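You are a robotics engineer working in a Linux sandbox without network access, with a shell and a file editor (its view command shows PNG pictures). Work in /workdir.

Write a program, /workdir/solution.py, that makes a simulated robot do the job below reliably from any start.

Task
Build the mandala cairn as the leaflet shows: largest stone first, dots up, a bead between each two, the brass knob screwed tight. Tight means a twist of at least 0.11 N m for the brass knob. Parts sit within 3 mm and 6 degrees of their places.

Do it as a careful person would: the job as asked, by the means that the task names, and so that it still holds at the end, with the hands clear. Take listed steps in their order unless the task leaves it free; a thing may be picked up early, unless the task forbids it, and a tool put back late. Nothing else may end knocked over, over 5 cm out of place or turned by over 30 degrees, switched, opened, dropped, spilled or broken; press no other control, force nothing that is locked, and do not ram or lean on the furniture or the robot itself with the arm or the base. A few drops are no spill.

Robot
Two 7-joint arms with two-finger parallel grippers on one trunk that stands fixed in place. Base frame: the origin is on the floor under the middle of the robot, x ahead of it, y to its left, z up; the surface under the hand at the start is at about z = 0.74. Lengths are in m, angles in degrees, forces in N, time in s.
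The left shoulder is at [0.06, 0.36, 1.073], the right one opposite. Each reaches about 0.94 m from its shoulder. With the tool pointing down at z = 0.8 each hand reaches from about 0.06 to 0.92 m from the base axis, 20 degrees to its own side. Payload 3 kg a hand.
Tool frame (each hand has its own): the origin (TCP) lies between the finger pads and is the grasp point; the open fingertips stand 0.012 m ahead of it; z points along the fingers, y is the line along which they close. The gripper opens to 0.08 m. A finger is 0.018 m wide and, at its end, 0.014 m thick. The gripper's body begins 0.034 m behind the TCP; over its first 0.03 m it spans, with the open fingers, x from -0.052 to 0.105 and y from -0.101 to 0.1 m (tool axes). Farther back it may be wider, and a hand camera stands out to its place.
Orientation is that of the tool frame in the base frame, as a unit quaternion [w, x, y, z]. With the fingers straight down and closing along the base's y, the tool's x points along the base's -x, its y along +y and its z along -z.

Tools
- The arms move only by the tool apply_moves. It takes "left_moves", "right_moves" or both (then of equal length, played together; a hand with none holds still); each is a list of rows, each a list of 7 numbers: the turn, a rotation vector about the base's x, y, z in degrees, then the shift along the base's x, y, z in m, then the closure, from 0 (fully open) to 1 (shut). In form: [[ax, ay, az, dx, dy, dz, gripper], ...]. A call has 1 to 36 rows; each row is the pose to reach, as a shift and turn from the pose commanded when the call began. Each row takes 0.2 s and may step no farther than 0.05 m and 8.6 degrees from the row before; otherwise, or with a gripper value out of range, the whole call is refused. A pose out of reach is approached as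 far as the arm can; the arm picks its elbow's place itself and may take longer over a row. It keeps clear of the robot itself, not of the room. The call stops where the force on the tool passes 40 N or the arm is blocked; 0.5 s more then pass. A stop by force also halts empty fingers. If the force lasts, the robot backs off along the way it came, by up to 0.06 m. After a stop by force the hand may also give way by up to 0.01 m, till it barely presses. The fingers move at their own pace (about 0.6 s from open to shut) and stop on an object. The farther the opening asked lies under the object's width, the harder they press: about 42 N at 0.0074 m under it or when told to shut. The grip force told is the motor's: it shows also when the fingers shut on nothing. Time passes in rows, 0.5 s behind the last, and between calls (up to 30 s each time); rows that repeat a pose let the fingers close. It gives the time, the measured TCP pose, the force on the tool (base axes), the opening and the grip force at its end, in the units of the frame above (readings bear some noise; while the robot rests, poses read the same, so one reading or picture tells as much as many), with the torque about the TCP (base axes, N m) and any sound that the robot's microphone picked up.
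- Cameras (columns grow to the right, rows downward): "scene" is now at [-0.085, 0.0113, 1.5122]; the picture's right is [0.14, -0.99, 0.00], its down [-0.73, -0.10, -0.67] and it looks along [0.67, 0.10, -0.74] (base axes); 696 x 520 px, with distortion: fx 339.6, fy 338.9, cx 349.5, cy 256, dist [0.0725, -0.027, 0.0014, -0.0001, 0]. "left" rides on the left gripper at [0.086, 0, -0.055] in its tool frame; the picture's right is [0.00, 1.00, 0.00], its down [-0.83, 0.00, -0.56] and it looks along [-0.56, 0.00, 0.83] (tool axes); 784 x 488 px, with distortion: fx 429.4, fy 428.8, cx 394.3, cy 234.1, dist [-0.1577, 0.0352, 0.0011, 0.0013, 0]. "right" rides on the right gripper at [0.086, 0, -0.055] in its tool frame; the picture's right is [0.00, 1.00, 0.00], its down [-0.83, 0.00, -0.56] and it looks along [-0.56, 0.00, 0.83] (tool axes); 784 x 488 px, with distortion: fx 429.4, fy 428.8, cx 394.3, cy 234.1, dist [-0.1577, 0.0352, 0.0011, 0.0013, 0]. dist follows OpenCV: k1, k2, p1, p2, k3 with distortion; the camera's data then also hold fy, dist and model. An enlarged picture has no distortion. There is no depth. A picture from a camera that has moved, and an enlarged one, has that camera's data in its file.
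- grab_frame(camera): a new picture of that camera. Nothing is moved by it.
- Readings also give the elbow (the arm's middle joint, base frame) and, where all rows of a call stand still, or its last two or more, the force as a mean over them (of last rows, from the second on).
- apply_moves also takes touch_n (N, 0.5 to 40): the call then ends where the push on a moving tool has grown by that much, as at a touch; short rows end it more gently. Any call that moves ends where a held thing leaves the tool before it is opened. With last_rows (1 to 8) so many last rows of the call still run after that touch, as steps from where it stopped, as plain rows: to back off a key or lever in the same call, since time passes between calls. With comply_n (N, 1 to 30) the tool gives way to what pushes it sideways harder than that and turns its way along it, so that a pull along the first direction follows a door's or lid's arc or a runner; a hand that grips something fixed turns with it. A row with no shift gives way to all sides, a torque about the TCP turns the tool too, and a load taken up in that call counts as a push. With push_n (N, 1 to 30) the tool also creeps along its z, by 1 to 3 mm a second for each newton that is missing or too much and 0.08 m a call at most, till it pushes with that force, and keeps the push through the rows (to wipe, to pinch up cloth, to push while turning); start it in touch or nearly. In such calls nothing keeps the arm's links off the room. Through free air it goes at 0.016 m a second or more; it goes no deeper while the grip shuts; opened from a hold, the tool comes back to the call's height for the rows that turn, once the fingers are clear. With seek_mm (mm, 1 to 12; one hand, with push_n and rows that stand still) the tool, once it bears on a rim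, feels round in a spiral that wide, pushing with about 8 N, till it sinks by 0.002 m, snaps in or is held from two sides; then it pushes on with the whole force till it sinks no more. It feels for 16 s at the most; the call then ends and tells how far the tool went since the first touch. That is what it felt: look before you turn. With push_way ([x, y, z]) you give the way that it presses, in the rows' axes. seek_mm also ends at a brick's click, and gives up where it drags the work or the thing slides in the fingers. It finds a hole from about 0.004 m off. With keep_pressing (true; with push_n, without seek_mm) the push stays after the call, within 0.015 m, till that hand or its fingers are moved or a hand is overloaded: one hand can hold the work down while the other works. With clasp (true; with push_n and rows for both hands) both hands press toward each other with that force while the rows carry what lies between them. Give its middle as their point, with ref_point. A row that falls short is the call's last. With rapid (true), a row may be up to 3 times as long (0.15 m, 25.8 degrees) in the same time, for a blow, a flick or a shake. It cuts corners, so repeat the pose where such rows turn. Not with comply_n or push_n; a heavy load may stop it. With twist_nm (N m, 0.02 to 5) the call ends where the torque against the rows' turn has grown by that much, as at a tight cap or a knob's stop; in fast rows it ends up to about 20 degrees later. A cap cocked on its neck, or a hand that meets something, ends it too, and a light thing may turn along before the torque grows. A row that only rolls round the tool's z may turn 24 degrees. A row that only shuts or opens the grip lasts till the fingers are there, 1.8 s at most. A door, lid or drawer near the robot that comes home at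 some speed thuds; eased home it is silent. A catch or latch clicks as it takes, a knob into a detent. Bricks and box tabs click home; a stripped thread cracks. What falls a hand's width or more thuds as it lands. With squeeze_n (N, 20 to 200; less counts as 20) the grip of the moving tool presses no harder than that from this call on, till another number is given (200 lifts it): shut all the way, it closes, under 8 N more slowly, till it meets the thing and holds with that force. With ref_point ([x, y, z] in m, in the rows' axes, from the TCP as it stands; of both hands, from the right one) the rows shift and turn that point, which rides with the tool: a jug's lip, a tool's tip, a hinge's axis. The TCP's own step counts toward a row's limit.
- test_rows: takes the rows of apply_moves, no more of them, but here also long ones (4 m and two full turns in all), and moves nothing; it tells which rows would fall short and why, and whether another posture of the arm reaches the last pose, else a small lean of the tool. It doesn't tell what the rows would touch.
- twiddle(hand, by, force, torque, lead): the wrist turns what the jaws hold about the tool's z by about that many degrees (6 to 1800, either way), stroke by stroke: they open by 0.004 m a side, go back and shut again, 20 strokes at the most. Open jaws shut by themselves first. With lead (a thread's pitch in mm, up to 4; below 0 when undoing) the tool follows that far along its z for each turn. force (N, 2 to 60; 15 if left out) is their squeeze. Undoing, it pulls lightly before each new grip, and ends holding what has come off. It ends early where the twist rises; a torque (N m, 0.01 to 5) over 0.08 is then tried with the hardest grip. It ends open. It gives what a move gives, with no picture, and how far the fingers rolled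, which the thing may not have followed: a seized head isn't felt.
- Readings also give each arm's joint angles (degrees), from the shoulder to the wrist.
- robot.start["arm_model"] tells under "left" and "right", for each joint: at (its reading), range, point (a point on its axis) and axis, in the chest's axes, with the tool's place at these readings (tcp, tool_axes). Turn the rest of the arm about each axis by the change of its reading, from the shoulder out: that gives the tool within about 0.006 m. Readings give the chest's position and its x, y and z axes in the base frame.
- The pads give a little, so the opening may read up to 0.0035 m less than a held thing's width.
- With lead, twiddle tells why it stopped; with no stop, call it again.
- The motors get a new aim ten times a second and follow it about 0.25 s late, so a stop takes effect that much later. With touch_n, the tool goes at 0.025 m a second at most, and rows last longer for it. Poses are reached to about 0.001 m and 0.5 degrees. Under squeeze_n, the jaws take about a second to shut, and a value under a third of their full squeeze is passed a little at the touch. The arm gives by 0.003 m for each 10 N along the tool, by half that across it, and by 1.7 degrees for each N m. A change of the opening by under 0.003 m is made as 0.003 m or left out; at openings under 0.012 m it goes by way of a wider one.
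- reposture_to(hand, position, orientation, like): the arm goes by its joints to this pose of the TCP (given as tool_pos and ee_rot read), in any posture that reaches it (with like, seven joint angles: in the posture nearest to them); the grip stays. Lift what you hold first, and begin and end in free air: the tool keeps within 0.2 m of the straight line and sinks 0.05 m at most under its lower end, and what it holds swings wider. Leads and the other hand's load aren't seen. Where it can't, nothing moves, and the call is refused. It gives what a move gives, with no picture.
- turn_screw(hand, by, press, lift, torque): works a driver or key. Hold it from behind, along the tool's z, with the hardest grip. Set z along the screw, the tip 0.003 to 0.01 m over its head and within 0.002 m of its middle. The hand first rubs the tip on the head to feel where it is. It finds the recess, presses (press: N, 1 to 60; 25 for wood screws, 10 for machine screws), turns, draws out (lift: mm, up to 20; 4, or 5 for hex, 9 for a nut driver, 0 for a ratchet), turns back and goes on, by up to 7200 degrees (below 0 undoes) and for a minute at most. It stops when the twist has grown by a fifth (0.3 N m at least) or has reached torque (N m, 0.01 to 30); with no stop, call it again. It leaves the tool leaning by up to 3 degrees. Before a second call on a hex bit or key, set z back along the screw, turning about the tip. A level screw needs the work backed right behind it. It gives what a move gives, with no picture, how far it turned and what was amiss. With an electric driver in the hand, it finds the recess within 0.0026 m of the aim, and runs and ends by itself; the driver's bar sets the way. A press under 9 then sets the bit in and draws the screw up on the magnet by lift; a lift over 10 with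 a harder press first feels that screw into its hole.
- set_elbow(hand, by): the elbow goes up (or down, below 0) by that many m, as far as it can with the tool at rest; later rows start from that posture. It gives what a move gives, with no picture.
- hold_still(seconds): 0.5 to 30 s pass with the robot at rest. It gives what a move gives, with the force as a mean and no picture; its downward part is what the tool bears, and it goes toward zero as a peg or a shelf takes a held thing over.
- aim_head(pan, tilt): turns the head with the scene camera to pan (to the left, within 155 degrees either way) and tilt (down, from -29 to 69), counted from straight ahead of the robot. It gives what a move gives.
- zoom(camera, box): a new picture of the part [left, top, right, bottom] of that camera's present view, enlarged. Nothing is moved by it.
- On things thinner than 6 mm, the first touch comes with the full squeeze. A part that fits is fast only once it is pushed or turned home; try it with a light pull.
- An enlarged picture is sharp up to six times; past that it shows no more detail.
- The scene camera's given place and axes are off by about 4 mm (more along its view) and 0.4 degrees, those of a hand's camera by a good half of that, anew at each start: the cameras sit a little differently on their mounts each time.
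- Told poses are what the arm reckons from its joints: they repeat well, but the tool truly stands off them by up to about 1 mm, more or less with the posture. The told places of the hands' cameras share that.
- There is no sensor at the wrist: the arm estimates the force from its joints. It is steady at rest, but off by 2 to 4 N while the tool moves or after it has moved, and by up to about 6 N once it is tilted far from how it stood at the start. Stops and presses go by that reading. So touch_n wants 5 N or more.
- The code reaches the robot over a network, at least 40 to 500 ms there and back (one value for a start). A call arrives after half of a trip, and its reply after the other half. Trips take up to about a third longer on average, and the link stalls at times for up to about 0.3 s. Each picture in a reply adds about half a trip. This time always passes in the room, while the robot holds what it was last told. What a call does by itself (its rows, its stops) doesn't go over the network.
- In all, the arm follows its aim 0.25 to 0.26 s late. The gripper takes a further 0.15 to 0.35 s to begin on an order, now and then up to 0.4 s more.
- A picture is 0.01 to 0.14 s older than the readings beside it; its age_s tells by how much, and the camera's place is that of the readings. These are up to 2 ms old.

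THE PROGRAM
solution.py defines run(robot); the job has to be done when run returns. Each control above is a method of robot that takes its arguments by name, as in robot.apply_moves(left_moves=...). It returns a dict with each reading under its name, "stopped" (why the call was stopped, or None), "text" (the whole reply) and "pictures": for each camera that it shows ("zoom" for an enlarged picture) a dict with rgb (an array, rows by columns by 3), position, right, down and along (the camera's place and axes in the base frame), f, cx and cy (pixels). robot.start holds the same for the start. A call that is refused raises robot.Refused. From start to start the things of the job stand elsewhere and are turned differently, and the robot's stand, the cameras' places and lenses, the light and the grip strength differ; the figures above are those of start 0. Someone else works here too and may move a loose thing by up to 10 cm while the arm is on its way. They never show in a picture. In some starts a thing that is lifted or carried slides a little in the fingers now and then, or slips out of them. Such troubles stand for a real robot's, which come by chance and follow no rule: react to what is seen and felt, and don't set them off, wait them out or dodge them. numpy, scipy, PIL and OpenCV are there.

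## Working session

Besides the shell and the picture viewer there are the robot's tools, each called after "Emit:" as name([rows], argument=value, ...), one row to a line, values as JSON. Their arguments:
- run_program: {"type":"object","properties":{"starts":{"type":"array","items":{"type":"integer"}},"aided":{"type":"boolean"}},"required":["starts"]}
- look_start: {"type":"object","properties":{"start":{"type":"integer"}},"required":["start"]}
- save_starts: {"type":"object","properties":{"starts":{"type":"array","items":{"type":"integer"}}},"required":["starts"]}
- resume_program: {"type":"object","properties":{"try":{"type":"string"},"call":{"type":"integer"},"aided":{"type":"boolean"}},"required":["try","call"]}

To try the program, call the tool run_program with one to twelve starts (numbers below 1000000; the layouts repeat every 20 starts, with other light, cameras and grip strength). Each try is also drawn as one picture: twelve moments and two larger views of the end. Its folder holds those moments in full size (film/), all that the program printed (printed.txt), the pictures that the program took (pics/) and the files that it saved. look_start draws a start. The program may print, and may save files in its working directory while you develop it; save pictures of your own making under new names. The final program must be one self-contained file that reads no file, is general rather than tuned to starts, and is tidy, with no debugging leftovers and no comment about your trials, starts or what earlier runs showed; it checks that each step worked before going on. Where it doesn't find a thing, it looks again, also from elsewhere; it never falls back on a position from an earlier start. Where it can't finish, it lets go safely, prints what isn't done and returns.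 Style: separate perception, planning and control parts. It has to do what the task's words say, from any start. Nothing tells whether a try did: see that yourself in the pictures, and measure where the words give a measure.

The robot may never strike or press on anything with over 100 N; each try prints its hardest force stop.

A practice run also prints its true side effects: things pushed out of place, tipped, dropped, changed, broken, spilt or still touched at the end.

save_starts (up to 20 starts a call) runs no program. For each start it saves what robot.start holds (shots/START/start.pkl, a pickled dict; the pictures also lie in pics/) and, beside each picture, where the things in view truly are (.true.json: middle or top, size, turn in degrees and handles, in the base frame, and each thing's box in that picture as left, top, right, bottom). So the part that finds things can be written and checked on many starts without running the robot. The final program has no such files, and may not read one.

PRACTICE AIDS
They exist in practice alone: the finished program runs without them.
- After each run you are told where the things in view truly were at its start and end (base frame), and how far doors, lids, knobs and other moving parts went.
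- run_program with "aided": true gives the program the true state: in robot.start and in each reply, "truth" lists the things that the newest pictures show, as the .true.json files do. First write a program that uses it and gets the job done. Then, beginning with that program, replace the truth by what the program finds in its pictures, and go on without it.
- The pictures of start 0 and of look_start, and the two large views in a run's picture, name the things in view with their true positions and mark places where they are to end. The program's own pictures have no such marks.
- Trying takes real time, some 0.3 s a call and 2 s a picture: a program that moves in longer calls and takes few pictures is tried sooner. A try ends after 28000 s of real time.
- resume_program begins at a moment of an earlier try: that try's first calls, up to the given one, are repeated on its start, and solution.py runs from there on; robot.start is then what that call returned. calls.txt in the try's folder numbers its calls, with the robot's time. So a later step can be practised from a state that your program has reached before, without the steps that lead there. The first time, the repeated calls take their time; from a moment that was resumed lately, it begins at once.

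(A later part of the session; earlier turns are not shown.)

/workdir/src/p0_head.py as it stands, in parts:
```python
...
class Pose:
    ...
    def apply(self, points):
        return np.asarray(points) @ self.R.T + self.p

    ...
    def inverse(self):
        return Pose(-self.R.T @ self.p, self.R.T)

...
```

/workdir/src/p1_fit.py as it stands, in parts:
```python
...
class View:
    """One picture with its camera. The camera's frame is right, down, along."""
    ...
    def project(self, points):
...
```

Emit:
run_program(starts=[1,16], aided=true)

```text
start 1: the program ran to its end; ended at 72 s after 34 calls; force stops 0; side effects: none; picture: runs/016_start1/film.png
truly, at the start (base frame, m): drilled blue stone middle [0.553, 0.199, 0.759], turned -15.0 degrees; wooden bead middle [0.641, 0.184, 0.756], turned -80.0 degrees; drilled teal stone middle [0.643, -0.271, 0.758], turned 10.0 degrees; wooden bead middle [0.641, -0.166, 0.756], turned -141.0 degrees; drilled purple stone middle [0.627, 0.286, 0.758], turned 80.0 degrees; wooden bead middle [0.543, 0.289, 0.756], turned -90.0 degrees; drilled red stone middle [0.553, -0.181, 0.757], turned -10.0 degrees; brass knob middle [0.543, -0.271, 0.762], turned -90.0 degrees; cairn foot middle [0.613, 0.009, 0.827], turned -90.0 degrees; cairn work board middle [0.593, 0.009, 0.744], turned -90.0 degrees; cairn leaflet middle [0.874, -0.027, 0.873], turned -87.0 degrees
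truly, at the end (base frame, m): drilled blue stone middle [0.553, 0.199, 0.759], turned -15.0 degrees; wooden bead middle [0.641, 0.184, 0.756], turned -80.0 degrees; drilled teal stone middle [0.643, -0.271, 0.758], turned 10.0 degrees; wooden bead middle [0.641, -0.166, 0.756], turned -141.0 degrees; drilled purple stone middle [0.627, 0.286, 0.758], turned 80.0 degrees; wooden bead middle [0.543, 0.289, 0.756], turned -90.0 degrees; drilled red stone middle [0.553, -0.181, 0.757], turned -10.0 degrees; brass knob middle [0.543, -0.271, 0.762], turned -90.0 degrees; cairn foot middle [0.613, 0.009, 0.827], turned -90.0 degrees; cairn work board middle [0.593, 0.009, 0.744], turned -90.0 degrees
80 45 [-6.3, 6.7, 5.8, 141.4, 54.8, 57.2, 38.0] [0.178, 0.365, 1.3769]
80 85 [-17.4, 26.5, 4.5, 130.2, 65.6, 92.8, 22.5] [0.2671, 0.4181, 1.3191]
back [3.0, -0.4, 10.3, 148.6, 0.2, 31.8, 93.1]
45 45 [-5.3, 15.8, 6.5, 126.7, 30.4, 74.0, 28.3] [0.2249, 0.366, 1.3551]
45 85 [-14.1, 39.2, 8.2, 106.8, 39.0, 109.3, 25.3] [0.318, 0.413, 1.2659]
back [4.7, -0.3, 8.7, 148.4, 0.0, 32.0, 58.1]
-225 45 [91.8, -54.3, -107.9, 148.8, -123.2, 8.5, -135.3] [0.1471, 0.629, 1.237]
-225 the left hand did not get to [0.489 0.259 0.9  ]: None [0.4898 0.2608 0.9014] [ 0.69047078 -0.69837436 -0.18847638] [79.0, -98.9, -119.4, 142.2, -162.0, 1.1, -136.6]
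back [100.8, -35.4, -91.8, 145.0, -51.5, 47.1, -175.8]

start 16: the program ran to its end; ended at 63 s after 33 calls; force stops 0; side effects: none; picture: runs/016_start16/film.png
truly, at the start (base frame, m): drilled blue stone middle [0.403, 0.199, 0.759], turned -15.0 degrees; wooden bead middle [0.493, 0.214, 0.756], turned 153.0 degrees; drilled teal stone middle [0.493, -0.271, 0.758], turned 10.0 degrees; wooden bead middle [0.503, -0.181, 0.756], turned -90.0 degrees; drilled purple stone middle [0.508, 0.302, 0.758], turned -162.0 degrees; wooden bead middle [0.393, 0.289, 0.756], turned -90.0 degrees; drilled red stone middle [0.403, -0.181, 0.757], turned -10.0 degrees; brass knob middle [0.398, -0.291, 0.762], turned 12.0 degrees; cairn leaflet middle [0.728, -0.04, 0.873], turned -93.0 degrees; cairn foot middle [0.463, 0.009, 0.827], turned -90.0 degrees; cairn work board middle [0.443, 0.009, 0.744], turned -90.0 degrees
truly, at the end (base frame, m): drilled blue stone middle [0.403, 0.199, 0.759], turned -15.0 degrees; wooden bead middle [0.493, 0.214, 0.756], turned 153.0 degrees; drilled teal stone middle [0.493, -0.271, 0.758], turned 10.0 degrees; wooden bead middle [0.503, -0.181, 0.756], turned -90.0 degrees; drilled purple stone middle [0.508, 0.302, 0.758], turned -162.0 degrees; wooden bead middle [0.393, 0.289, 0.756], turned -90.0 degrees; drilled red stone middle [0.403, -0.181, 0.757], turned -10.0 degrees; brass knob middle [0.398, -0.291, 0.762], turned 12.0 degrees; cairn foot middle [0.463, 0.009, 0.827], turned -90.0 degrees; cairn work board middle [0.443, 0.009, 0.744], turned -90.0 degrees
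80 45 [4.4, -15.2, -4.5, 167.9, 57.0, 54.4, 34.1] [0.057, 0.3668, 1.3999]
80 85 [-2.9, 13.5, -14.7, 154.7, 63.1, 93.4, 9.4] [0.21, 0.3889, 1.362]
back [-1.5, -27.2, 29.2, 173.7, 24.3, 32.6, 84.4]
45 45 [0.7, -5.0, 1.5, 155.3, 34.7, 68.0, 22.9] [0.1151, 0.3571, 1.395]
45 85 [-5.7, 22.4, -1.4, 137.0, 38.3, 101.4, 12.3] [0.2559, 0.3818, 1.3339]
back [0.2, -26.9, 26.9, 173.7, 22.2, 32.5, 50.5]
-225 the left hand did not get to [0.338 0.258 0.899]: None [0.3413 0.2566 0.9003] [ 0.00217427 -0.00521986 -0.99998401] [14.6, -24.7, 7.4, 173.8, 6.5, 30.8, -209.0]
back [14.5, -24.8, 7.6, 173.9, 6.0, 31.1, -209.1]
```

```bash
cd /workdir; cat > dev/t19.py <<'E'
exec(open('/workdir/dev/tools.py').read())
p,tp,tR,c=pickle.load(open('/workdir/runs/016_start1/prof.pkl','rb'))
v=View(p,Pose(c)); T=Pose(tp,tR); im=cv2.resize(v.rgb[:,:,::-1],None,fx=1.5,fy=1.5)
print(T.inverse().apply(v.camera.p))
for x in np.arange(-0.06,0.121,0.02):
    for z in np.arange(-0.14,0.021,0.02):
        u=v.project(T.apply([x,0,z]))*1.5; cv2.circle(im,tuple(u.astype(int)),2,(0,255,0) if abs(x)>1e-6 and abs(z)>1e-6 else (0,0,255),-1)
f=sorted(glob.glob('/workdir/runs/016_start1/pics/*scene.png'))
o=np.vstack([cv2.resize(cv2.imread(g),(490,366)) for g in f[1:3]])
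cv2.imwrite('/workdir/pics/a.png',np.hstack([im,o]))
E
python3 dev/t19.py
```

```text
[ 0.0148 -0.275  -0.1482]
```

View /workdir/pics/a.png

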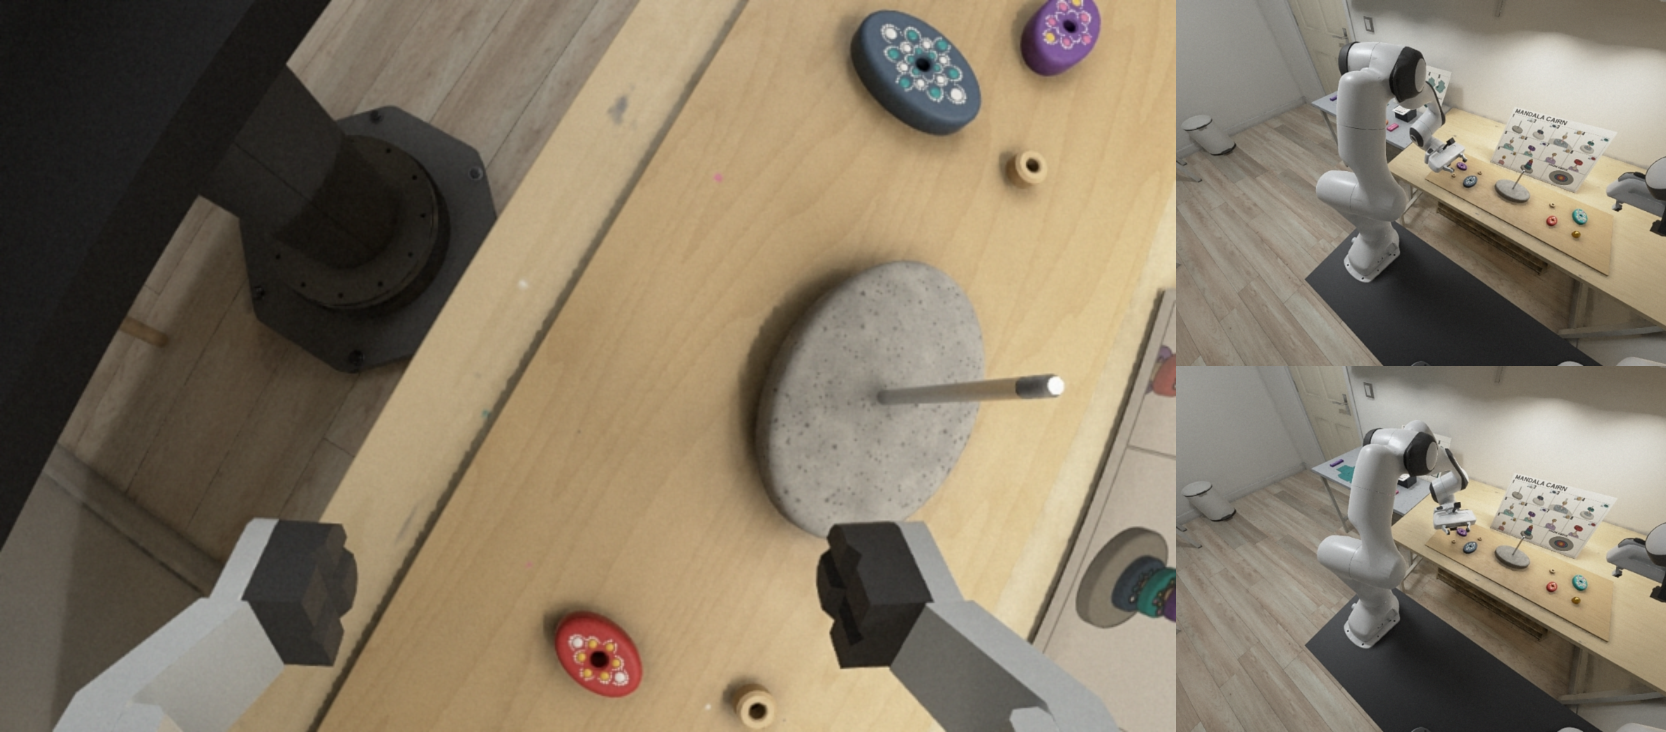

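```bash
cd /workdir && ls && cat build.sh && wc -l src/*.py && cat src/p0_head.py src/p1_fit.py src/p2_hand.py
```

```text
build.sh
dev
keep
pics
runs
shots
solution.py
src
start0
#!/bin/bash
cd /workdir
if [ "$1" = final ]; then cat src/p*.py | grep -v '# DEBUG$' > solution.py; else cat src/p*.py > solution.py; fi
python3 -c "import ast;ast.parse(open('solution.py').read())" && wc -l solution.py
  117 src/p0_head.py
  176 src/p1_fit.py
   51 src/p2_hand.py
  155 src/p3_find.py
  204 src/p4_plan.py
  145 src/p5_arm.py
  367 src/p6_build.py
 1215 total
"""Build the mandala cairn: four stones and three beads on the rod, then the brass knob.

Perception fits the known shapes of the parts to the edges in the hand cameras' pictures.
Planning chooses grips and viewpoints. Control moves the arms and checks each step.
Lengths are in metres and angles in degrees unless a name says otherwise.
"""
from dataclasses import dataclass, field

import cv2
import numpy as np
from scipy.spatial.transform import Rotation

MM = 0.001
UP = np.array([0.0, 0.0, 1.0])


# ======================================================================================
# Geometry and the shapes of the kit
# ======================================================================================

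def turn(axis, degrees):
    return Rotation.from_rotvec(np.asarray(axis, float) * degrees, degrees=True).as_matrix()


def wrap(degrees, period=360.0):
    return (degrees + period / 2) % period - period / 2


def heading(vector):
    return float(np.degrees(np.arctan2(vector[1], vector[0])))


def level(degrees):
    """The horizontal unit vector with this heading."""
    return turn(UP, degrees)[:, 0]


@dataclass
class Pose:
    p: np.ndarray
    R: np.ndarray = field(default_factory=lambda: np.eye(3))

    def apply(self, points):
        return np.asarray(points) @ self.R.T + self.p

    def __matmul__(self, other):
        return Pose(self.apply(other.p), self.R @ other.R)

    def inverse(self):
        return Pose(-self.R.T @ self.p, self.R.T)

    def shifted(self, shift):
        return Pose(self.p + shift, self.R)

    @property
    def yaw(self):
        return heading(self.R[:, 0])

    @property
    def tilt(self):
        return float(np.degrees(np.arccos(np.clip(self.R[2, 2], -1, 1))))


def ring(a, b, z, count=48):
    t = np.linspace(0, 2 * np.pi, count, endpoint=False)
    return np.column_stack([a * np.cos(t), b * np.sin(t), np.full(count, z)])


@dataclass(eq=False)
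class Shape:
    """A convex body round its own z axis, with its middle at the origin."""
    name: str
    colour: str
    length: float
    width: float
    height: float
    hull: np.ndarray
    rims: tuple = ()            # (radius, z) of the circles that show on its top

    @property
    def is_round(self):
        return self.length == self.width


def pebble(name, colour, length, width, height, edge, rims=()):
    """An elliptic slab with rounded edges; sizes in millimetres."""
    rings = []
    for t in np.radians([0, 22, 45, 68, 90]):
        inset, z = edge * (1 - np.cos(t)), height / 2 - edge * (1 - np.sin(t))
        rings += [ring(length / 2 - inset, width / 2 - inset, side * z, 72) for side in (-1, 1)]
    return Shape(name, colour, length * MM, width * MM, height * MM, np.vstack(rings) * MM,
                 tuple((r * MM, z * MM) for r, z in rims))


def lathed(name, colour, profile, rims=()):
    """A turned part from its (radius, z) profile; sizes in millimetres."""
    hull = np.vstack([ring(r, r, z) for r, z in profile]) * MM
    size = 2 * max(r for r, _ in profile) * MM
    return Shape(name, colour, size, size, float(np.ptp(hull[:, 2])), hull,
                 tuple((r * MM, z * MM) for r, z in rims))


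def stone(colour, length, width, height):
    return pebble(f"{colour} stone", colour, length, width, height, 3.6, [(4.5, height / 2 - 1.3)])


BLUE, TEAL = stone("blue", 88, 56, 20), stone("teal", 76, 49, 19)
PURPLE, RED = stone("purple", 64, 42, 18), stone("red", 52, 35, 17)
BEAD = lathed("bead", "wood", [(9, -7), (11, -5), (11, 5), (9, 7)], [(9, 7), (5.5, 7), (4.5, 6)])
KNOB = lathed("brass knob", "brass", [(11.5, -13), (12.4, -12)]
              + [(12.4 * np.cos(t), 1 + 12 * np.sin(t)) for t in np.radians(range(0, 91, 10))])
FOOT = pebble("foot", "grey", 160, 110, 28, 5.0)
ROD_END = lathed("rod", "steel", [(4, -8), (4, 6.1), (3, 8)], [(3, 8)])
ROD_LENGTH = 0.129              # from the foot's top to the rod's tip
THREAD_PITCH = 1.25             # mm
KNOB_LEAD_IN = 0.0055           # how far the rod enters the knob before the thread bites
CAIRN = (BLUE, BEAD, TEAL, BEAD, PURPLE, BEAD, RED, KNOB)       # from the bottom up


# ======================================================================================
# Perception: pictures, and fitting a shape to their edges
# ======================================================================================

class View:
    """One picture with its camera. The camera's frame is right, down, along."""

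    def __init__(self, picture, correction=None):
        axes = np.column_stack([picture[k] for k in ("right", "down", "along")])
        self.told = Pose(np.array(picture["position"], float), Rotation.from_matrix(axes).as_matrix())
        self.camera = self.told @ correction if correction else self.told
        self.rgb = picture["rgb"]
        self.size = np.array(self.rgb.shape[1::-1])
        self.f = np.array([picture["f"], picture.get("fy", picture["f"])])
        self.centre = np.array([picture["cx"], picture["cy"]])
        self.dist = np.array(picture.get("dist", np.zeros(5)), float)
        self.hidden = np.zeros(self.rgb.shape[:2], np.uint8)
        self._tones, self._slopes = {}, {}

    def project(self, points):
        local = (np.asarray(points) - self.camera.p) @ self.camera.R
        x, y = np.moveaxis(local[..., :2] / np.maximum(local[..., 2:], 0.01), -1, 0)
        k1, k2, p1, p2, k3 = self.dist
        r2 = np.minimum(x * x + y * y, 2.5)
        radial = 1 + r2 * (k1 + r2 * (k2 + r2 * k3))
        bent = np.stack([x * radial + 2 * p1 * x * y + p2 * (r2 + 2 * x * x),
                         y * radial + 2 * p2 * x * y + p1 * (r2 + 2 * y * y)], -1)
        return bent * self.f + self.centre

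    def on_plane(self, pixels, z):
        """Where the rays through these pixels meet the level plane at height z."""
        flat = (np.reshape(pixels, (-1, 1, 2)) - self.centre) / self.f
        flat = cv2.undistortPoints(flat.astype(float), np.eye(3), self.dist).reshape(-1, 2)
        rays = np.column_stack([flat, np.ones(len(flat))]) @ self.camera.R.T
        return self.camera.p + rays * ((z - self.camera.p[2]) / np.minimum(rays[:, 2:], -0.05))

    def scale(self, point):
        """Pixels for a metre at this point."""
        return self.f[0] / max(float((point - self.camera.p) @ self.camera.R[:, 2]), 0.01)

    def hide(self, points):
        """Mark what lies behind the convex body with these corners as not seen."""
        outline = cv2.convexHull(np.clip(self.project(points), -4000, 4000).astype(np.int32))
        cv2.fillConvexPoly(self.hidden, outline, 1)

    def shows(self, pixels, margin=3):
        inside = np.all((pixels >= margin) & (pixels < self.size - 1 - margin), axis=-1)
        at = np.clip(pixels, 0, self.size - 1).astype(int)
        return inside & (self.hidden[at[..., 1], at[..., 0]] == 0)

    def tones(self, blur):
        """Log brightness and the log ratios red/green and blue/green, which shade leaves alone."""
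        if blur not in self._tones:
            logs = np.log(cv2.GaussianBlur(self.rgb.astype(np.float32), (0, 0), blur) + 8)
            r, g, b = cv2.split(logs)
            self._tones[blur] = cv2.merge([(r + g + b) / 3, r - g, b - g])
        return self._tones[blur]

    def steepness(self, pixels, normals, blur):
        """How large a step in tone the picture makes across these places."""
        if blur not in self._slopes:
            smooth = cv2.GaussianBlur(self.rgb.astype(np.float32), (0, 0), blur)
            gain = blur * 2.5 / 8 / (cv2.GaussianBlur(smooth, (0, 0), 2 * blur + 1) + 12)
            self._slopes[blur] = [cv2.Sobel(smooth, -1, *order) * gain for order in ((1, 0), (0, 1))]
        grid = np.ascontiguousarray(pixels, np.float32)
        along_x, along_y = (cv2.remap(s, grid, None, cv2.INTER_LINEAR) for s in self._slopes[blur])
        step = along_x * normals[:, None, None, 0] + along_y * normals[:, None, None, 1]
        grey = step.mean(-1, keepdims=True)
        return np.sqrt(grey[..., 0] ** 2 + 3 * np.sum((step - grey) ** 2, -1))


def unit_normals(tangents):
    normals = np.column_stack([tangents[:, 1], -tangents[:, 0]])
    return normals / np.maximum(np.linalg.norm(normals, axis=1, keepdims=True), 1e-9)


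def edges_of(shape, pose, view, count=90):
    """Points of the shape that make edges in the view, and the edges' normals there."""
    pixels = view.project(pose.apply(shape.hull))
    order = cv2.convexHull(pixels.astype(np.float32), returnPoints=False).ravel()
    order = np.append(order, order[0])
    run = np.append(0, np.cumsum(np.linalg.norm(np.diff(pixels[order], axis=0), axis=1)))
    marks = np.linspace(0, run[-1], count, endpoint=False)
    curves = [np.column_stack([np.interp(marks, run, column) for column in shape.hull[order].T])]
    eye = pose.inverse().apply(view.camera.p)
    if eye[2] > 0.25 * np.linalg.norm(eye):
        curves += [ring(r, r, z, count // 3) for r, z in shape.rims]
    normals = []
    for curve in curves:
        pixels = view.project(pose.apply(curve))
        normals.append(unit_normals(np.roll(pixels, -1, 0) - np.roll(pixels, 1, 0)))
    points, normals = np.vstack(curves), np.vstack(normals)
    seen = view.shows(view.project(pose.apply(points)))
    return points[seen], normals[seen]


def blur_for(pixels):
    """The smoothing that suits a search in steps of so many pixels."""
    return float(min((1.0, 1.5, 2.5, 4.0, 6.0), key=lambda blur: abs(blur - pixels)))


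def edge_score(shape, pose, views, shifts, step, edges=edges_of):
    """For each shift of the pose: how well the shape's edges lie on edges of the pictures (0 to 1)."""
    total, count = np.zeros(len(shifts)), 0
    for view in views:
        points, normals = edges(shape, pose, view)
        if len(points):
            pixels = view.project(pose.apply(points)[:, None] + shifts)
            steep = view.steepness(pixels, normals, blur_for(0.6 * step * view.scale(pose.p)))
            total += np.sum(steep / (steep + 0.12), axis=0)
            count += len(points)
    return total / max(count, 1)


def search(shape, pose, views, reach, step, axes=np.eye(3), edges=edges_of):
    """The best pose on a grid of shifts, out to reach along each of the axes, and its score."""
    ticks = [np.arange(-round(r / step), round(r / step) + 1) * step for r in reach]
    shifts = np.stack(np.meshgrid(*ticks), -1).reshape(-1, 3) @ axes.T
    scores = edge_score(shape, pose, views, shifts, step, edges)
    return pose.shifted(shifts[np.argmax(scores)]), float(scores.max())


def nearest_edges(view, pixels, normals, reach):
    """Signed distance in pixels from each point to a clear edge near it, and that edge's clearness."""
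    offsets = np.linspace(-reach, reach, 25)
    steep = view.steepness(pixels[:, None] + normals[:, None] * offsets[:, None], normals,
                           blur_for(reach / 6))
    middle, before, after = steep[:, 1:-1], steep[:, :-2], steep[:, 2:]
    clear = middle / (middle + 0.06) * (middle >= before) * (middle > after)
    best = np.argmax(clear * np.exp(-(offsets[1:-1] / reach) ** 2), axis=1)
    at = np.arange(len(best)), best
    bend = np.minimum(before[at] + after[at] - 2 * middle[at], -1e-6)
    between = np.clip(0.5 * (before[at] - after[at]) / bend, -0.5, 0.5)
    return offsets[1:-1][best] + between * (offsets[1] - offsets[0]), clear[at]


def nudged(pose, change):
    return Pose(pose.p + change[:3], Rotation.from_rotvec(change[3:]).as_matrix() @ pose.R)


def fit(shape, pose, views, doubt, reach=2 * MM, edges=edges_of):
    """Pull the pose onto the pictures' edges.

    doubt gives how far the first pose may be off: three shifts and three turns about the base's
    axes. Returns the pose and the share of the shape's edges that the pictures bear out.
    """
    doubt = np.maximum(np.append(doubt[:3], np.radians(doubt[3:])), 1e-7)
    moved, support = np.zeros(6), 0.0
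    for share in (1.0, 1.0, 0.7, 0.5, 0.35, 0.25, 0.2, 0.2):
        slopes, gaps, clearness, widths = [], [], [], []
        for view in views:
            points, normals = edges(shape, pose, view)
            if len(points) < 8:
                continue
            pixels = view.project(pose.apply(points))
            width = max(reach * share * view.scale(pose.p), 3.0)
            gap, clear = nearest_edges(view, pixels, normals, width)
            tried = [view.project(nudged(pose, 1e-5 * e).apply(points)) - pixels for e in np.eye(6)]
            slopes.append(np.einsum("knd,nd->nk", np.array(tried) / 1e-5, normals))
            gaps.append(gap)
            clearness.append(clear)
            widths.append(np.full(len(gap), width))
        if not slopes:
            return pose, 0.0
        slope, gap, clear, width = (np.concatenate(v) for v in (slopes, gaps, clearness, widths))
        change = np.zeros(6)
        for _ in range(4):
            miss = (gap - slope @ change) / (0.25 * width)
            weight = clear ** 2 / (1 + miss ** 2) / (0.5 * width) ** 2
            normal = slope.T @ (slope * weight[:, None]) + np.diag(doubt ** -2)
            change = np.linalg.solve(normal, slope.T @ (weight * gap) - moved / doubt ** 2)
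        pose, moved = nudged(pose, change), moved + change
        support = float(np.mean((np.abs(miss) < 1.5) & (clear > 0.3)))
    return pose, support


# ======================================================================================
# Perception: the hand as its own camera sees it
# ======================================================================================

CAMERA_IN_TOOL = Pose(np.array([0.0858, 0.0, -0.0547]),
                      Rotation.from_euler("yxz", [34.25, 0, -90], degrees=True).as_matrix().T)

# Straight edges of a finger: two ends each, as x, depth behind the pad's face and z (mm).
FINGER_EDGES = np.array([[(9, 2, 8.7), (9, 12, 8.7)], [(-9, 1, -5.9), (-9, 7, -5.9)],
                         [(-8.5, 0, -5.9), (-4, 0, -5.9)], [(9, 14, -5), (9, 14, 6)],
                         [(9, 9, -5), (9, 9, 7)]]) * MM


def tool_of(view):
    """The tool's pose when its camera took the view; steadier than the arm's own reading."""
    return view.told @ CAMERA_IN_TOOL.inverse()


def both_fingers(points, gap):
    outward = np.asarray(points) + [0, gap / 2, 0]
    return [outward, outward * [1, -1, 1]]


def finger_edges(gap, pose, view):
    """Like edges_of, for the two fingers at this opening."""
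    ends = np.vstack(both_fingers(FINGER_EDGES, gap))
    points = ends[:, :1] + np.linspace(0, 1, 8)[:, None] * (ends[:, 1:] - ends[:, :1])
    pixels = view.project(pose.apply(ends))
    return points.reshape(-1, 3), np.repeat(unit_normals(pixels[:, 1] - pixels[:, 0]), 8, axis=0)


def hide_fingers(view, tool, gap):
    pad = [(x, y, z) for x in (-10, 10) for y in (-0.7, 15) for z in (-7, 11)]
    shank = [(x, y, z) for x in (-11, 11) for y, z in ((7, -5), (16, -5), (10, -36), (30, -36))]
    for body in (pad, shank):
        for finger in both_fingers(np.array(body) * MM, gap):
            view.hide(tool.apply(finger))


def camera_correction(pictures, gap):
    """How the camera truly sits on its mount, from where its pictures show the open fingers."""
    views = [View(picture) for picture in pictures]
    for view in views:
        view.camera = CAMERA_IN_TOOL
    edges = lambda _, pose, view: finger_edges(gap, pose, view)
    pose, _ = search(None, Pose(np.zeros(3)), views, np.array([6, 6, 9]) * MM, 0.8 * MM,
                     CAMERA_IN_TOOL.R, edges)
    pose, support = fit(None, pose, views, [0.003] * 3 + [0] * 3, 1.2 * MM, edges)
    return Pose(-pose.p @ CAMERA_IN_TOOL.R), support
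```

```bash
cd /workdir && cat src/p3_find.py src/p4_plan.py
```

```text
# ======================================================================================
# Perception: finding things on the work board
# ======================================================================================

# Log ratios red/green and blue/green of each colour, less those of the wood it lies on.
HUES = {"red": (1.28, 0.3), "purple": (0.49, 1.23), "blue": (-0.38, 0.49), "teal": (-1.57, 0.26),
        "brass": (0.28, -1.7), "grey": (-0.1, 0.22)}


def oval(half_length, half_width, yaw, radius):
    """A square mask of the given radius, in cells, with an ellipse in its middle."""
    cells = np.stack(np.mgrid[-radius:radius + 1, -radius:radius + 1], -1) @ turn(UP, yaw)[:2, :2]
    return (np.hypot(cells[..., 0] / half_length, cells[..., 1] / half_width) <= 1).astype(np.float32)


class TopView:
    """A view spread out on a level plane, with its tones counted from those of the wood."""

    def __init__(self, view, middle, half, step):
        self.step = step
        ticks = [np.arange(-h, h, step) for h in half]
        self.points = middle + np.stack(np.meshgrid(*ticks, [0.0], indexing="ij"), -1)[:, :, 0]
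        pixels = view.project(self.points)
        self.seen = view.shows(pixels)
        blur = blur_for(0.5 * step * view.scale(middle))
        self.tones = cv2.remap(view.tones(blur), pixels.astype(np.float32), None, cv2.INTER_LINEAR)
        if self.seen.any():
            self.tones -= np.median(self.tones[self.seen], axis=0)

    def cells(self, length):
        return max(int(round(length / self.step)), 1)

    def likeness(self, colour):
        """For each cell, from 0 to 1: how much it looks like that colour."""
        red, blue = HUES[colour]
        full = np.hypot(red, blue)
        along, across = (self.tones[..., 1:] @ way / full for way in ((red, blue), (-blue, red)))
        like = np.clip(along / (0.25 * full) - 0.8, 0, 1) * (np.abs(across) < 0.05 + 0.5 * along)
        return (like * (along < 3 * full) * self.seen).astype(np.float32)

    def peaks(self, score, count, apart, least):
        """The cells where the score is highest, so far apart."""
        score, found = score.copy(), []
        while len(found) < count and score.max() > least:
            found.append(np.unravel_index(np.argmax(score), score.shape))
            cv2.circle(score, (int(found[-1][1]), int(found[-1][0])), self.cells(apart), 0, -1)
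        return found

    def blobs(self, shape, count):
        """Likely poses of the shape: patches of its size whose border has its colour."""
        like = self.likeness(shape.colour)
        a, b, rim = shape.length / 2 / self.step, shape.width / 2 / self.step, 0.008 / self.step
        radius = int(a + 3 * rim)
        yaws, scores = range(0, 1 if shape.is_round else 180, 15), []
        for yaw in yaws:
            inside = oval(a, b, yaw, radius) - oval(0.65 * a, 0.65 * b, yaw, radius)
            around = oval(a + 2.5 * rim, b + 2.5 * rim, yaw, radius) - oval(a + rim, b + rim, yaw, radius)
            scores.append(cv2.filter2D(like, -1, inside / inside.sum() - around / around.sum(),
                                       borderType=cv2.BORDER_CONSTANT))
        scores = np.array(scores)
        return [Pose(self.points[at], turn(UP, yaws[np.argmax(scores[:, at[0], at[1]])]))
                for at in self.peaks(scores.max(0), count, shape.length, 0.4)]

    def holes(self, shape, count):
        """Likely places of a bead: a dark spot in a ring of bare wood."""
        light = cv2.GaussianBlur(self.tones[..., 0], (0, 0), 1.2 * MM / self.step)
        painted = np.max([self.likeness(colour) for colour in HUES], axis=0) > 0.8
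        painted = cv2.blur(painted.astype(np.float32), (self.cells(0.03),) * 2) > 0.3
        wall = np.where(painted | ~self.seen, -9, light)
        round_it = [np.roll(wall, tuple(at), (0, 1))
                    for at in np.round(ring(7 * MM, 7 * MM, 0, 12)[:, :2] / self.step).astype(int)]
        depth = np.sort(round_it, axis=0)[1] - light
        return [Pose(self.points[at]) for at in self.peaks(depth * self.seen, count, shape.width, 0.5)]

    def paper(self):
        """Cells that show white paper, and how far inside its outline each lies."""
        paper = (self.likeness("grey") > 0.5).astype(np.uint8)
        for work, length in ((cv2.MORPH_OPEN, 0.008), (cv2.MORPH_CLOSE, 0.03)):
            paper = cv2.morphologyEx(paper, work, np.ones((self.cells(length),) * 2, np.uint8))
        inside = cv2.distanceTransform(paper | ~self.seen, cv2.DIST_L2, 3) * self.step
        return self.points[paper > 0], inside[paper > 0]


def settle(shape, pose, views, reach, turns=(0,)):
    """Fit a shape that rests on a level surface, from a pose that may be off by reach."""
    step = max(reach / 6, 1 * MM)
    turns = (0,) if shape.is_round and pose.tilt < 45 else turns
    tried = [search(shape, Pose(pose.p, turn(UP, by) @ pose.R), views, [reach, reach, 0], step)
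             for by in turns]
    pose = max(tried, key=lambda found: found[1])[0]
    return fit(shape, pose, views, [0.004, 0.004, 0.0007, 0, 0, 8], max(1.5 * step, 2.5 * MM))


def find_foot(view, board_z):
    """The foot's pose, if the view shows it anywhere within the arms' reach."""
    top = TopView(view, np.array([0.6, 0.0, board_z + FOOT.height / 2]), (0.35, 0.5), 4 * MM)
    found = [settle(FOOT, pose, [view], 0.012, (-8, 0, 8)) for pose in top.blobs(FOOT, 2)]
    return next((pose for pose, support in found if support > 0.8), None)


def find_parts(view, shape, middle, half):
    """The poses of all parts of this shape that lie round middle, a point on the board."""
    if shape is BEAD:
        top = TopView(view, middle + UP * shape.height * 0.8, half, 1.5 * MM)
        return [settle(shape, pose.shifted(-UP * shape.height * 0.3), [view], 0.002)[0]
                for pose in top.holes(shape, 3)]
    top = TopView(view, middle + UP * shape.height / 2, half, 2 * MM)
    found = [settle(shape, pose, [view], 0.008, (-8, 0, 8)) for pose in top.blobs(shape, 2)]
    return [pose for pose, support in found if support > 0.65][:1]


def find_leaflet(view, middle, half):
    """Points on the leaflet's face, which leans back from its lower edge."""
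    points, inside = TopView(view, middle, half, 4 * MM).paper()
    return points + np.outer(np.minimum(2.5 * inside, 0.3), UP)


def find_tip(views, tip):
    """The top of the rod, if close pictures show it near the place where it is expected.

    The search goes patch by patch, since a stone's dots outscore the rod in a wide one.
    """
    for shift in [np.zeros(3), *ring(0.007, 0.007, 0, 6), *ring(0.013, 0.013, 0, 11)]:
        pose = Pose(tip + shift - UP * ROD_END.height / 2)
        pose, _ = search(ROD_END, pose, views, [0.004, 0.004, 0.004], 1.3 * MM)
        pose, _ = fit(ROD_END, pose, views, [0.003] * 3 + [0] * 3)
        if all(fit(ROD_END, pose, [view], [0.0005] * 3 + [0] * 3)[1] > 0.65 for view in views):
            return pose.p + UP * ROD_END.height / 2
    return None


def find_held(view, tool, shape, expected):
    """A part between the fingers, which may have slid and turned from where it is expected."""
    doubt = [0.003] * 3 + [4, 4, 0 if shape.is_round else 4]
    tried = []
    for twist in (0,) if shape.is_round else (0, -8, 8):
        for pitch in (0, -14, 14):
            pose = Pose(expected.p, turn(UP, twist) @ turn(tool.R[:, 1], pitch) @ expected.R)
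            pose, score = search(shape, pose, [view], [0.009, 0.001, 0.009], 1 * MM, tool.R)
            tried.append((score - 0.002 * abs(pitch), pose))
    sight = expected.p - view.camera.p
    stayed = max((fit(shape, expected.shifted(share * sight), [view], doubt, 3.5 * MM)
                  for share in (0, -0.02, 0.02)), key=lambda found: found[1])
    slid = fit(shape, max(tried, key=lambda found: found[0])[1], [view], doubt, 3.5 * MM)
    return slid if slid[1] > stayed[1] + 0.03 else stayed


def find_seated(view, shape, seat):
    """A part on the rod at about this seat; it is free to stand higher and to be turned."""
    tried = [search(shape, Pose(seat.p, turn(UP, twist) @ seat.R), [view], [0.001, 0.001, 0.003], 1 * MM)
             for twist in ((0,) if shape.is_round else (0, -6, 6, -12, 12))]
    pose = max(tried, key=lambda found: found[1])[0]
    return fit(shape, pose, [view], [0.001, 0.001, 0.002, 0, 0, 0 if shape.is_round else 6])


# ======================================================================================
# Planning: what stands where, grips, viewpoints and paths
# ======================================================================================

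LEFT, RIGHT = 1, -1
BOARD_GUESS = 0.749             # the work board's top, until the foot and the rod are measured
SHOULDER = np.array([0.06, 0.36, 1.073])        # the left one
ARM_LENGTH = 0.705              # from the shoulder to the wrist, with the elbow still a little bent
WRIST = (0.088, 0.207)          # beside the tool's axis and behind the TCP
FULL_OPENING = 0.08
FINGERTIP = 0.012               # ahead of the TCP
PALM = 0.034                    # behind the TCP
GRIP_HEIGHT = 0.016             # of the TCP over the underside of a part
LOOK_HEIGHT = 0.045             # over the grip, for the last look at a part

# Tightening the knob drags the upper stones clockwise, so they are laid ahead by as much.
HEAD_START = {"teal": 0.7, "purple": 1.8, "red": 4.0}


@dataclass(eq=False)
class Part:
    shape: Shape
    pose: Pose

    def outline(self):
        """Its widest ring, at the height of its top."""
        return self.pose.apply(ring(self.shape.length / 2, self.shape.width / 2, self.shape.height / 2))


@dataclass
class Site:
    """What is known of the work place. Each arm keeps its own side up to date."""
    foot: Pose
    threaded: int = 0
    loose: dict = field(default_factory=lambda: {LEFT: [], RIGHT: []})
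    leaflet: dict = field(default_factory=lambda: {LEFT: np.zeros((0, 3)), RIGHT: np.zeros((0, 3))})

    @property
    def base(self):
        """The point on the board under the rod."""
        return self.foot.p - UP * FOOT.height / 2

    @property
    def tip(self):
        return self.base + UP * (FOOT.height + ROD_LENGTH)

    @property
    def travel_z(self):
        """The height at which a hand carries a part clear of everything on the board."""
        return self.tip[2] + 0.05

    def seat(self, index):
        """The place of the part with this number in the finished cairn."""
        shape = CAIRN[index]
        height = FOOT.height + sum(below.height for below in CAIRN[:index]) + shape.height / 2
        return Part(shape, Pose(self.base + UP * height, self.foot.R))

    def stack(self):
        return [self.seat(index) for index in range(self.threaded)]

    def rod(self, from_z=None):
        """Points round the rod at its tip and at its lower end, or at this height."""
        length = ROD_LENGTH if from_z is None else self.tip[2] - from_z
        return self.tip + np.vstack([ring(5 * MM, 5 * MM, z, 12) for z in (0, -length)])

    def wanted(self):
        """The shapes of which a part still lies loose."""
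        return list({shape.name: shape for shape in CAIRN[self.threaded:]}.values())

    def obstacles(self, taken):
        """Points that a hand has to keep clear of while it takes this part."""
        others = [part for parts in self.loose.values() for part in parts
                  if np.linalg.norm(part.pose.p - taken.pose.p) > 0.012]
        others += [Part(FOOT, self.foot), *self.stack()]
        return np.vstack([part.outline() for part in others] + [self.rod(), *self.leaflet.values()])


def facing(yaw, lean=0.0):
    """The tool's axes with the fingers down. At yaw 0 the camera is on the robot's side.

    A lean turns the hand about the line along which the fingers close, and raises the camera.
    """
    return turn(UP, yaw) @ np.diag([-1.0, 1.0, -1.0]) @ turn((0, 1, 0), lean)


def wrist_yaw(axes, side):
    """The yaw of these tool axes, counted within the range that this arm's wrist covers."""
    return wrap(heading(axes[:, 1]) - 90 + 70 * side) - 70 * side


def in_reach(tool, side):
    """Whether this arm gets to the pose, with the fingers about straight down."""
    x, y, z = tool.apply([0, 0, -WRIST[1]]) - SHOULDER * [1, side, 1]
    return np.hypot(np.hypot(x, y) - WRIST[0], z) < ARM_LENGTH


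def at_height(pose, z):
    return pose.shifted(UP * (z - pose.p[2]))


def turned_about(pose, point, degrees):
    spin = turn(UP, degrees)
    return Pose(point + spin @ (pose.p - point), spin @ pose.R)


def angle_between(one, other):
    return float(np.degrees(Rotation.from_matrix(one.R @ other.R.T).magnitude()))


def path(start, goal, side, stride):
    """Poses on the straight way, both ends included, with the wrist turning the way that it can."""
    yaws = [wrist_yaw(pose.R, side) for pose in (start, goal)]
    leans = [Rotation.from_matrix(facing(yaw).T @ pose.R) for yaw, pose in zip(yaws, (start, goal))]
    lean = (leans[0].inv() * leans[1]).as_rotvec()
    turning = abs(yaws[1] - yaws[0]) + np.degrees(np.linalg.norm(lean))
    steps = int(np.ceil(max(np.linalg.norm(goal.p - start.p) / stride, turning / 8.4, 1)))
    return [Pose(start.p + t * (goal.p - start.p), facing(yaws[0] + t * (yaws[1] - yaws[0]))
                 @ (leans[0] * Rotation.from_rotvec(t * lean)).as_matrix())
            for t in np.linspace(0, 1, steps + 1)]


def post(site, side):
    """Where a hand waits, clear of the other one, with its half of the board in view."""
    return Pose(site.base + [-0.13, 0.3 * side, 0.27], facing(0))


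def lookouts(site, side):
    """Further places to look from, for a part that is hidden or has strayed."""
    return [Pose(site.base + [x, y * side, 0.3], facing(yaw * side))
            for x, y, yaw in ((-0.02, 0.22, -50), (-0.22, 0.1, 0), (-0.03, 0.42, 0))]


def work_axes(site, side):
    """The tool's axes over the rod: the camera on the arm's own side, along the foot."""
    return facing(-90 * side + wrap(site.foot.yaw + 90 * side, 180))


def rod_viewpoints(site, side):
    """Two poses from which the camera sees the rod's tip past a part in the fingers.

    They lie beyond the rod, so for a far rod the camera is swung round to its far side.
    """
    for swing in range(0, 106, 15):
        axes = turn(UP, -swing * side) @ work_axes(site, side)
        poses = [Pose(site.tip + axes @ [-0.05, y, -0.05], axes) for y in (-0.045 * side, 0.045 * side)]
        if all(in_reach(pose, side) for pose in poses):
            break
    return poses


def stack_viewpoint(site, side):
    axes = work_axes(site, side)
    return Pose(site.tip + axes @ [0.035, 0, -0.05], axes)


def tool_for(site, side, shape, in_hand, underside_z):
    """The tool pose that holds the part level, in line with the rod and turned like the foot."""
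    middle = np.append(site.tip[:2], underside_z + shape.height / 2)
    yaw = site.foot.yaw + HEAD_START.get(shape.colour, 0)
    choices = [Pose(middle, turn(UP, yaw + half_turn)) @ in_hand.inverse() for half_turn in (0, 180)]
    return min(choices, key=lambda tool: abs(wrist_yaw(tool.R, side) + 90 * side))


def clearance(tool, opening, obstacles):
    """The least room beside the hand while it comes straight down to this pose."""
    x, y, z = tool.inverse().apply(obstacles).T
    # fingertips, shanks, body and camera: from x to x, half width along y, foremost z
    boxes = ((-0.009, 0.009, opening / 2 + 0.014, FINGERTIP), (-0.011, 0.011, opening / 2 + 0.028, -0.014),
             (-0.032, 0.032, 0.102, -PALM), (-0.055, 0.115, 0.045, -0.045))
    room = 1.0
    for back, front, half_width, foremost in boxes:
        beside = np.maximum(np.maximum(back - x, x - front), np.abs(y) - half_width)
        room = min(room, beside[z < foremost + 0.003].min(initial=1.0))
    return room


@dataclass
class Grip:
    tool: Pose
    opening: float
    width: float
    room: float


def plan_grip(part, side, obstacles, liked_yaw):
    """A grip from above: across a stone if there is room for it, else aslant."""
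    shape = part.shape
    place = part.pose.p + UP * (GRIP_HEIGHT - shape.height / 2)
    choices = []
    for turned in range(0, 360, 15):
        slant = 0 if shape.is_round else wrap(turned, 180)
        axes = facing(turned + (liked_yaw if shape.is_round else part.pose.yaw))
        yaw = wrist_yaw(axes, side)
        width = np.hypot(shape.length * np.sin(np.radians(slant)), shape.width * np.cos(np.radians(slant)))
        for spare in (0.024, 0.012):
            opening = min(width + spare, FULL_OPENING)
            if opening - width >= 0.007 and abs(yaw + 70 * side) <= 140:
                room = clearance(Pose(place, axes), opening, obstacles)
                cost = (400 * max(0.007 - room, 0) + 0.06 * abs(slant) + 40 * (0.024 - opening + width)
                        + abs(yaw - liked_yaw) / 200)
                choices.append((cost, Grip(Pose(place, axes), opening, width, room)))
    return min(choices, key=lambda choice: choice[0])[1]
```

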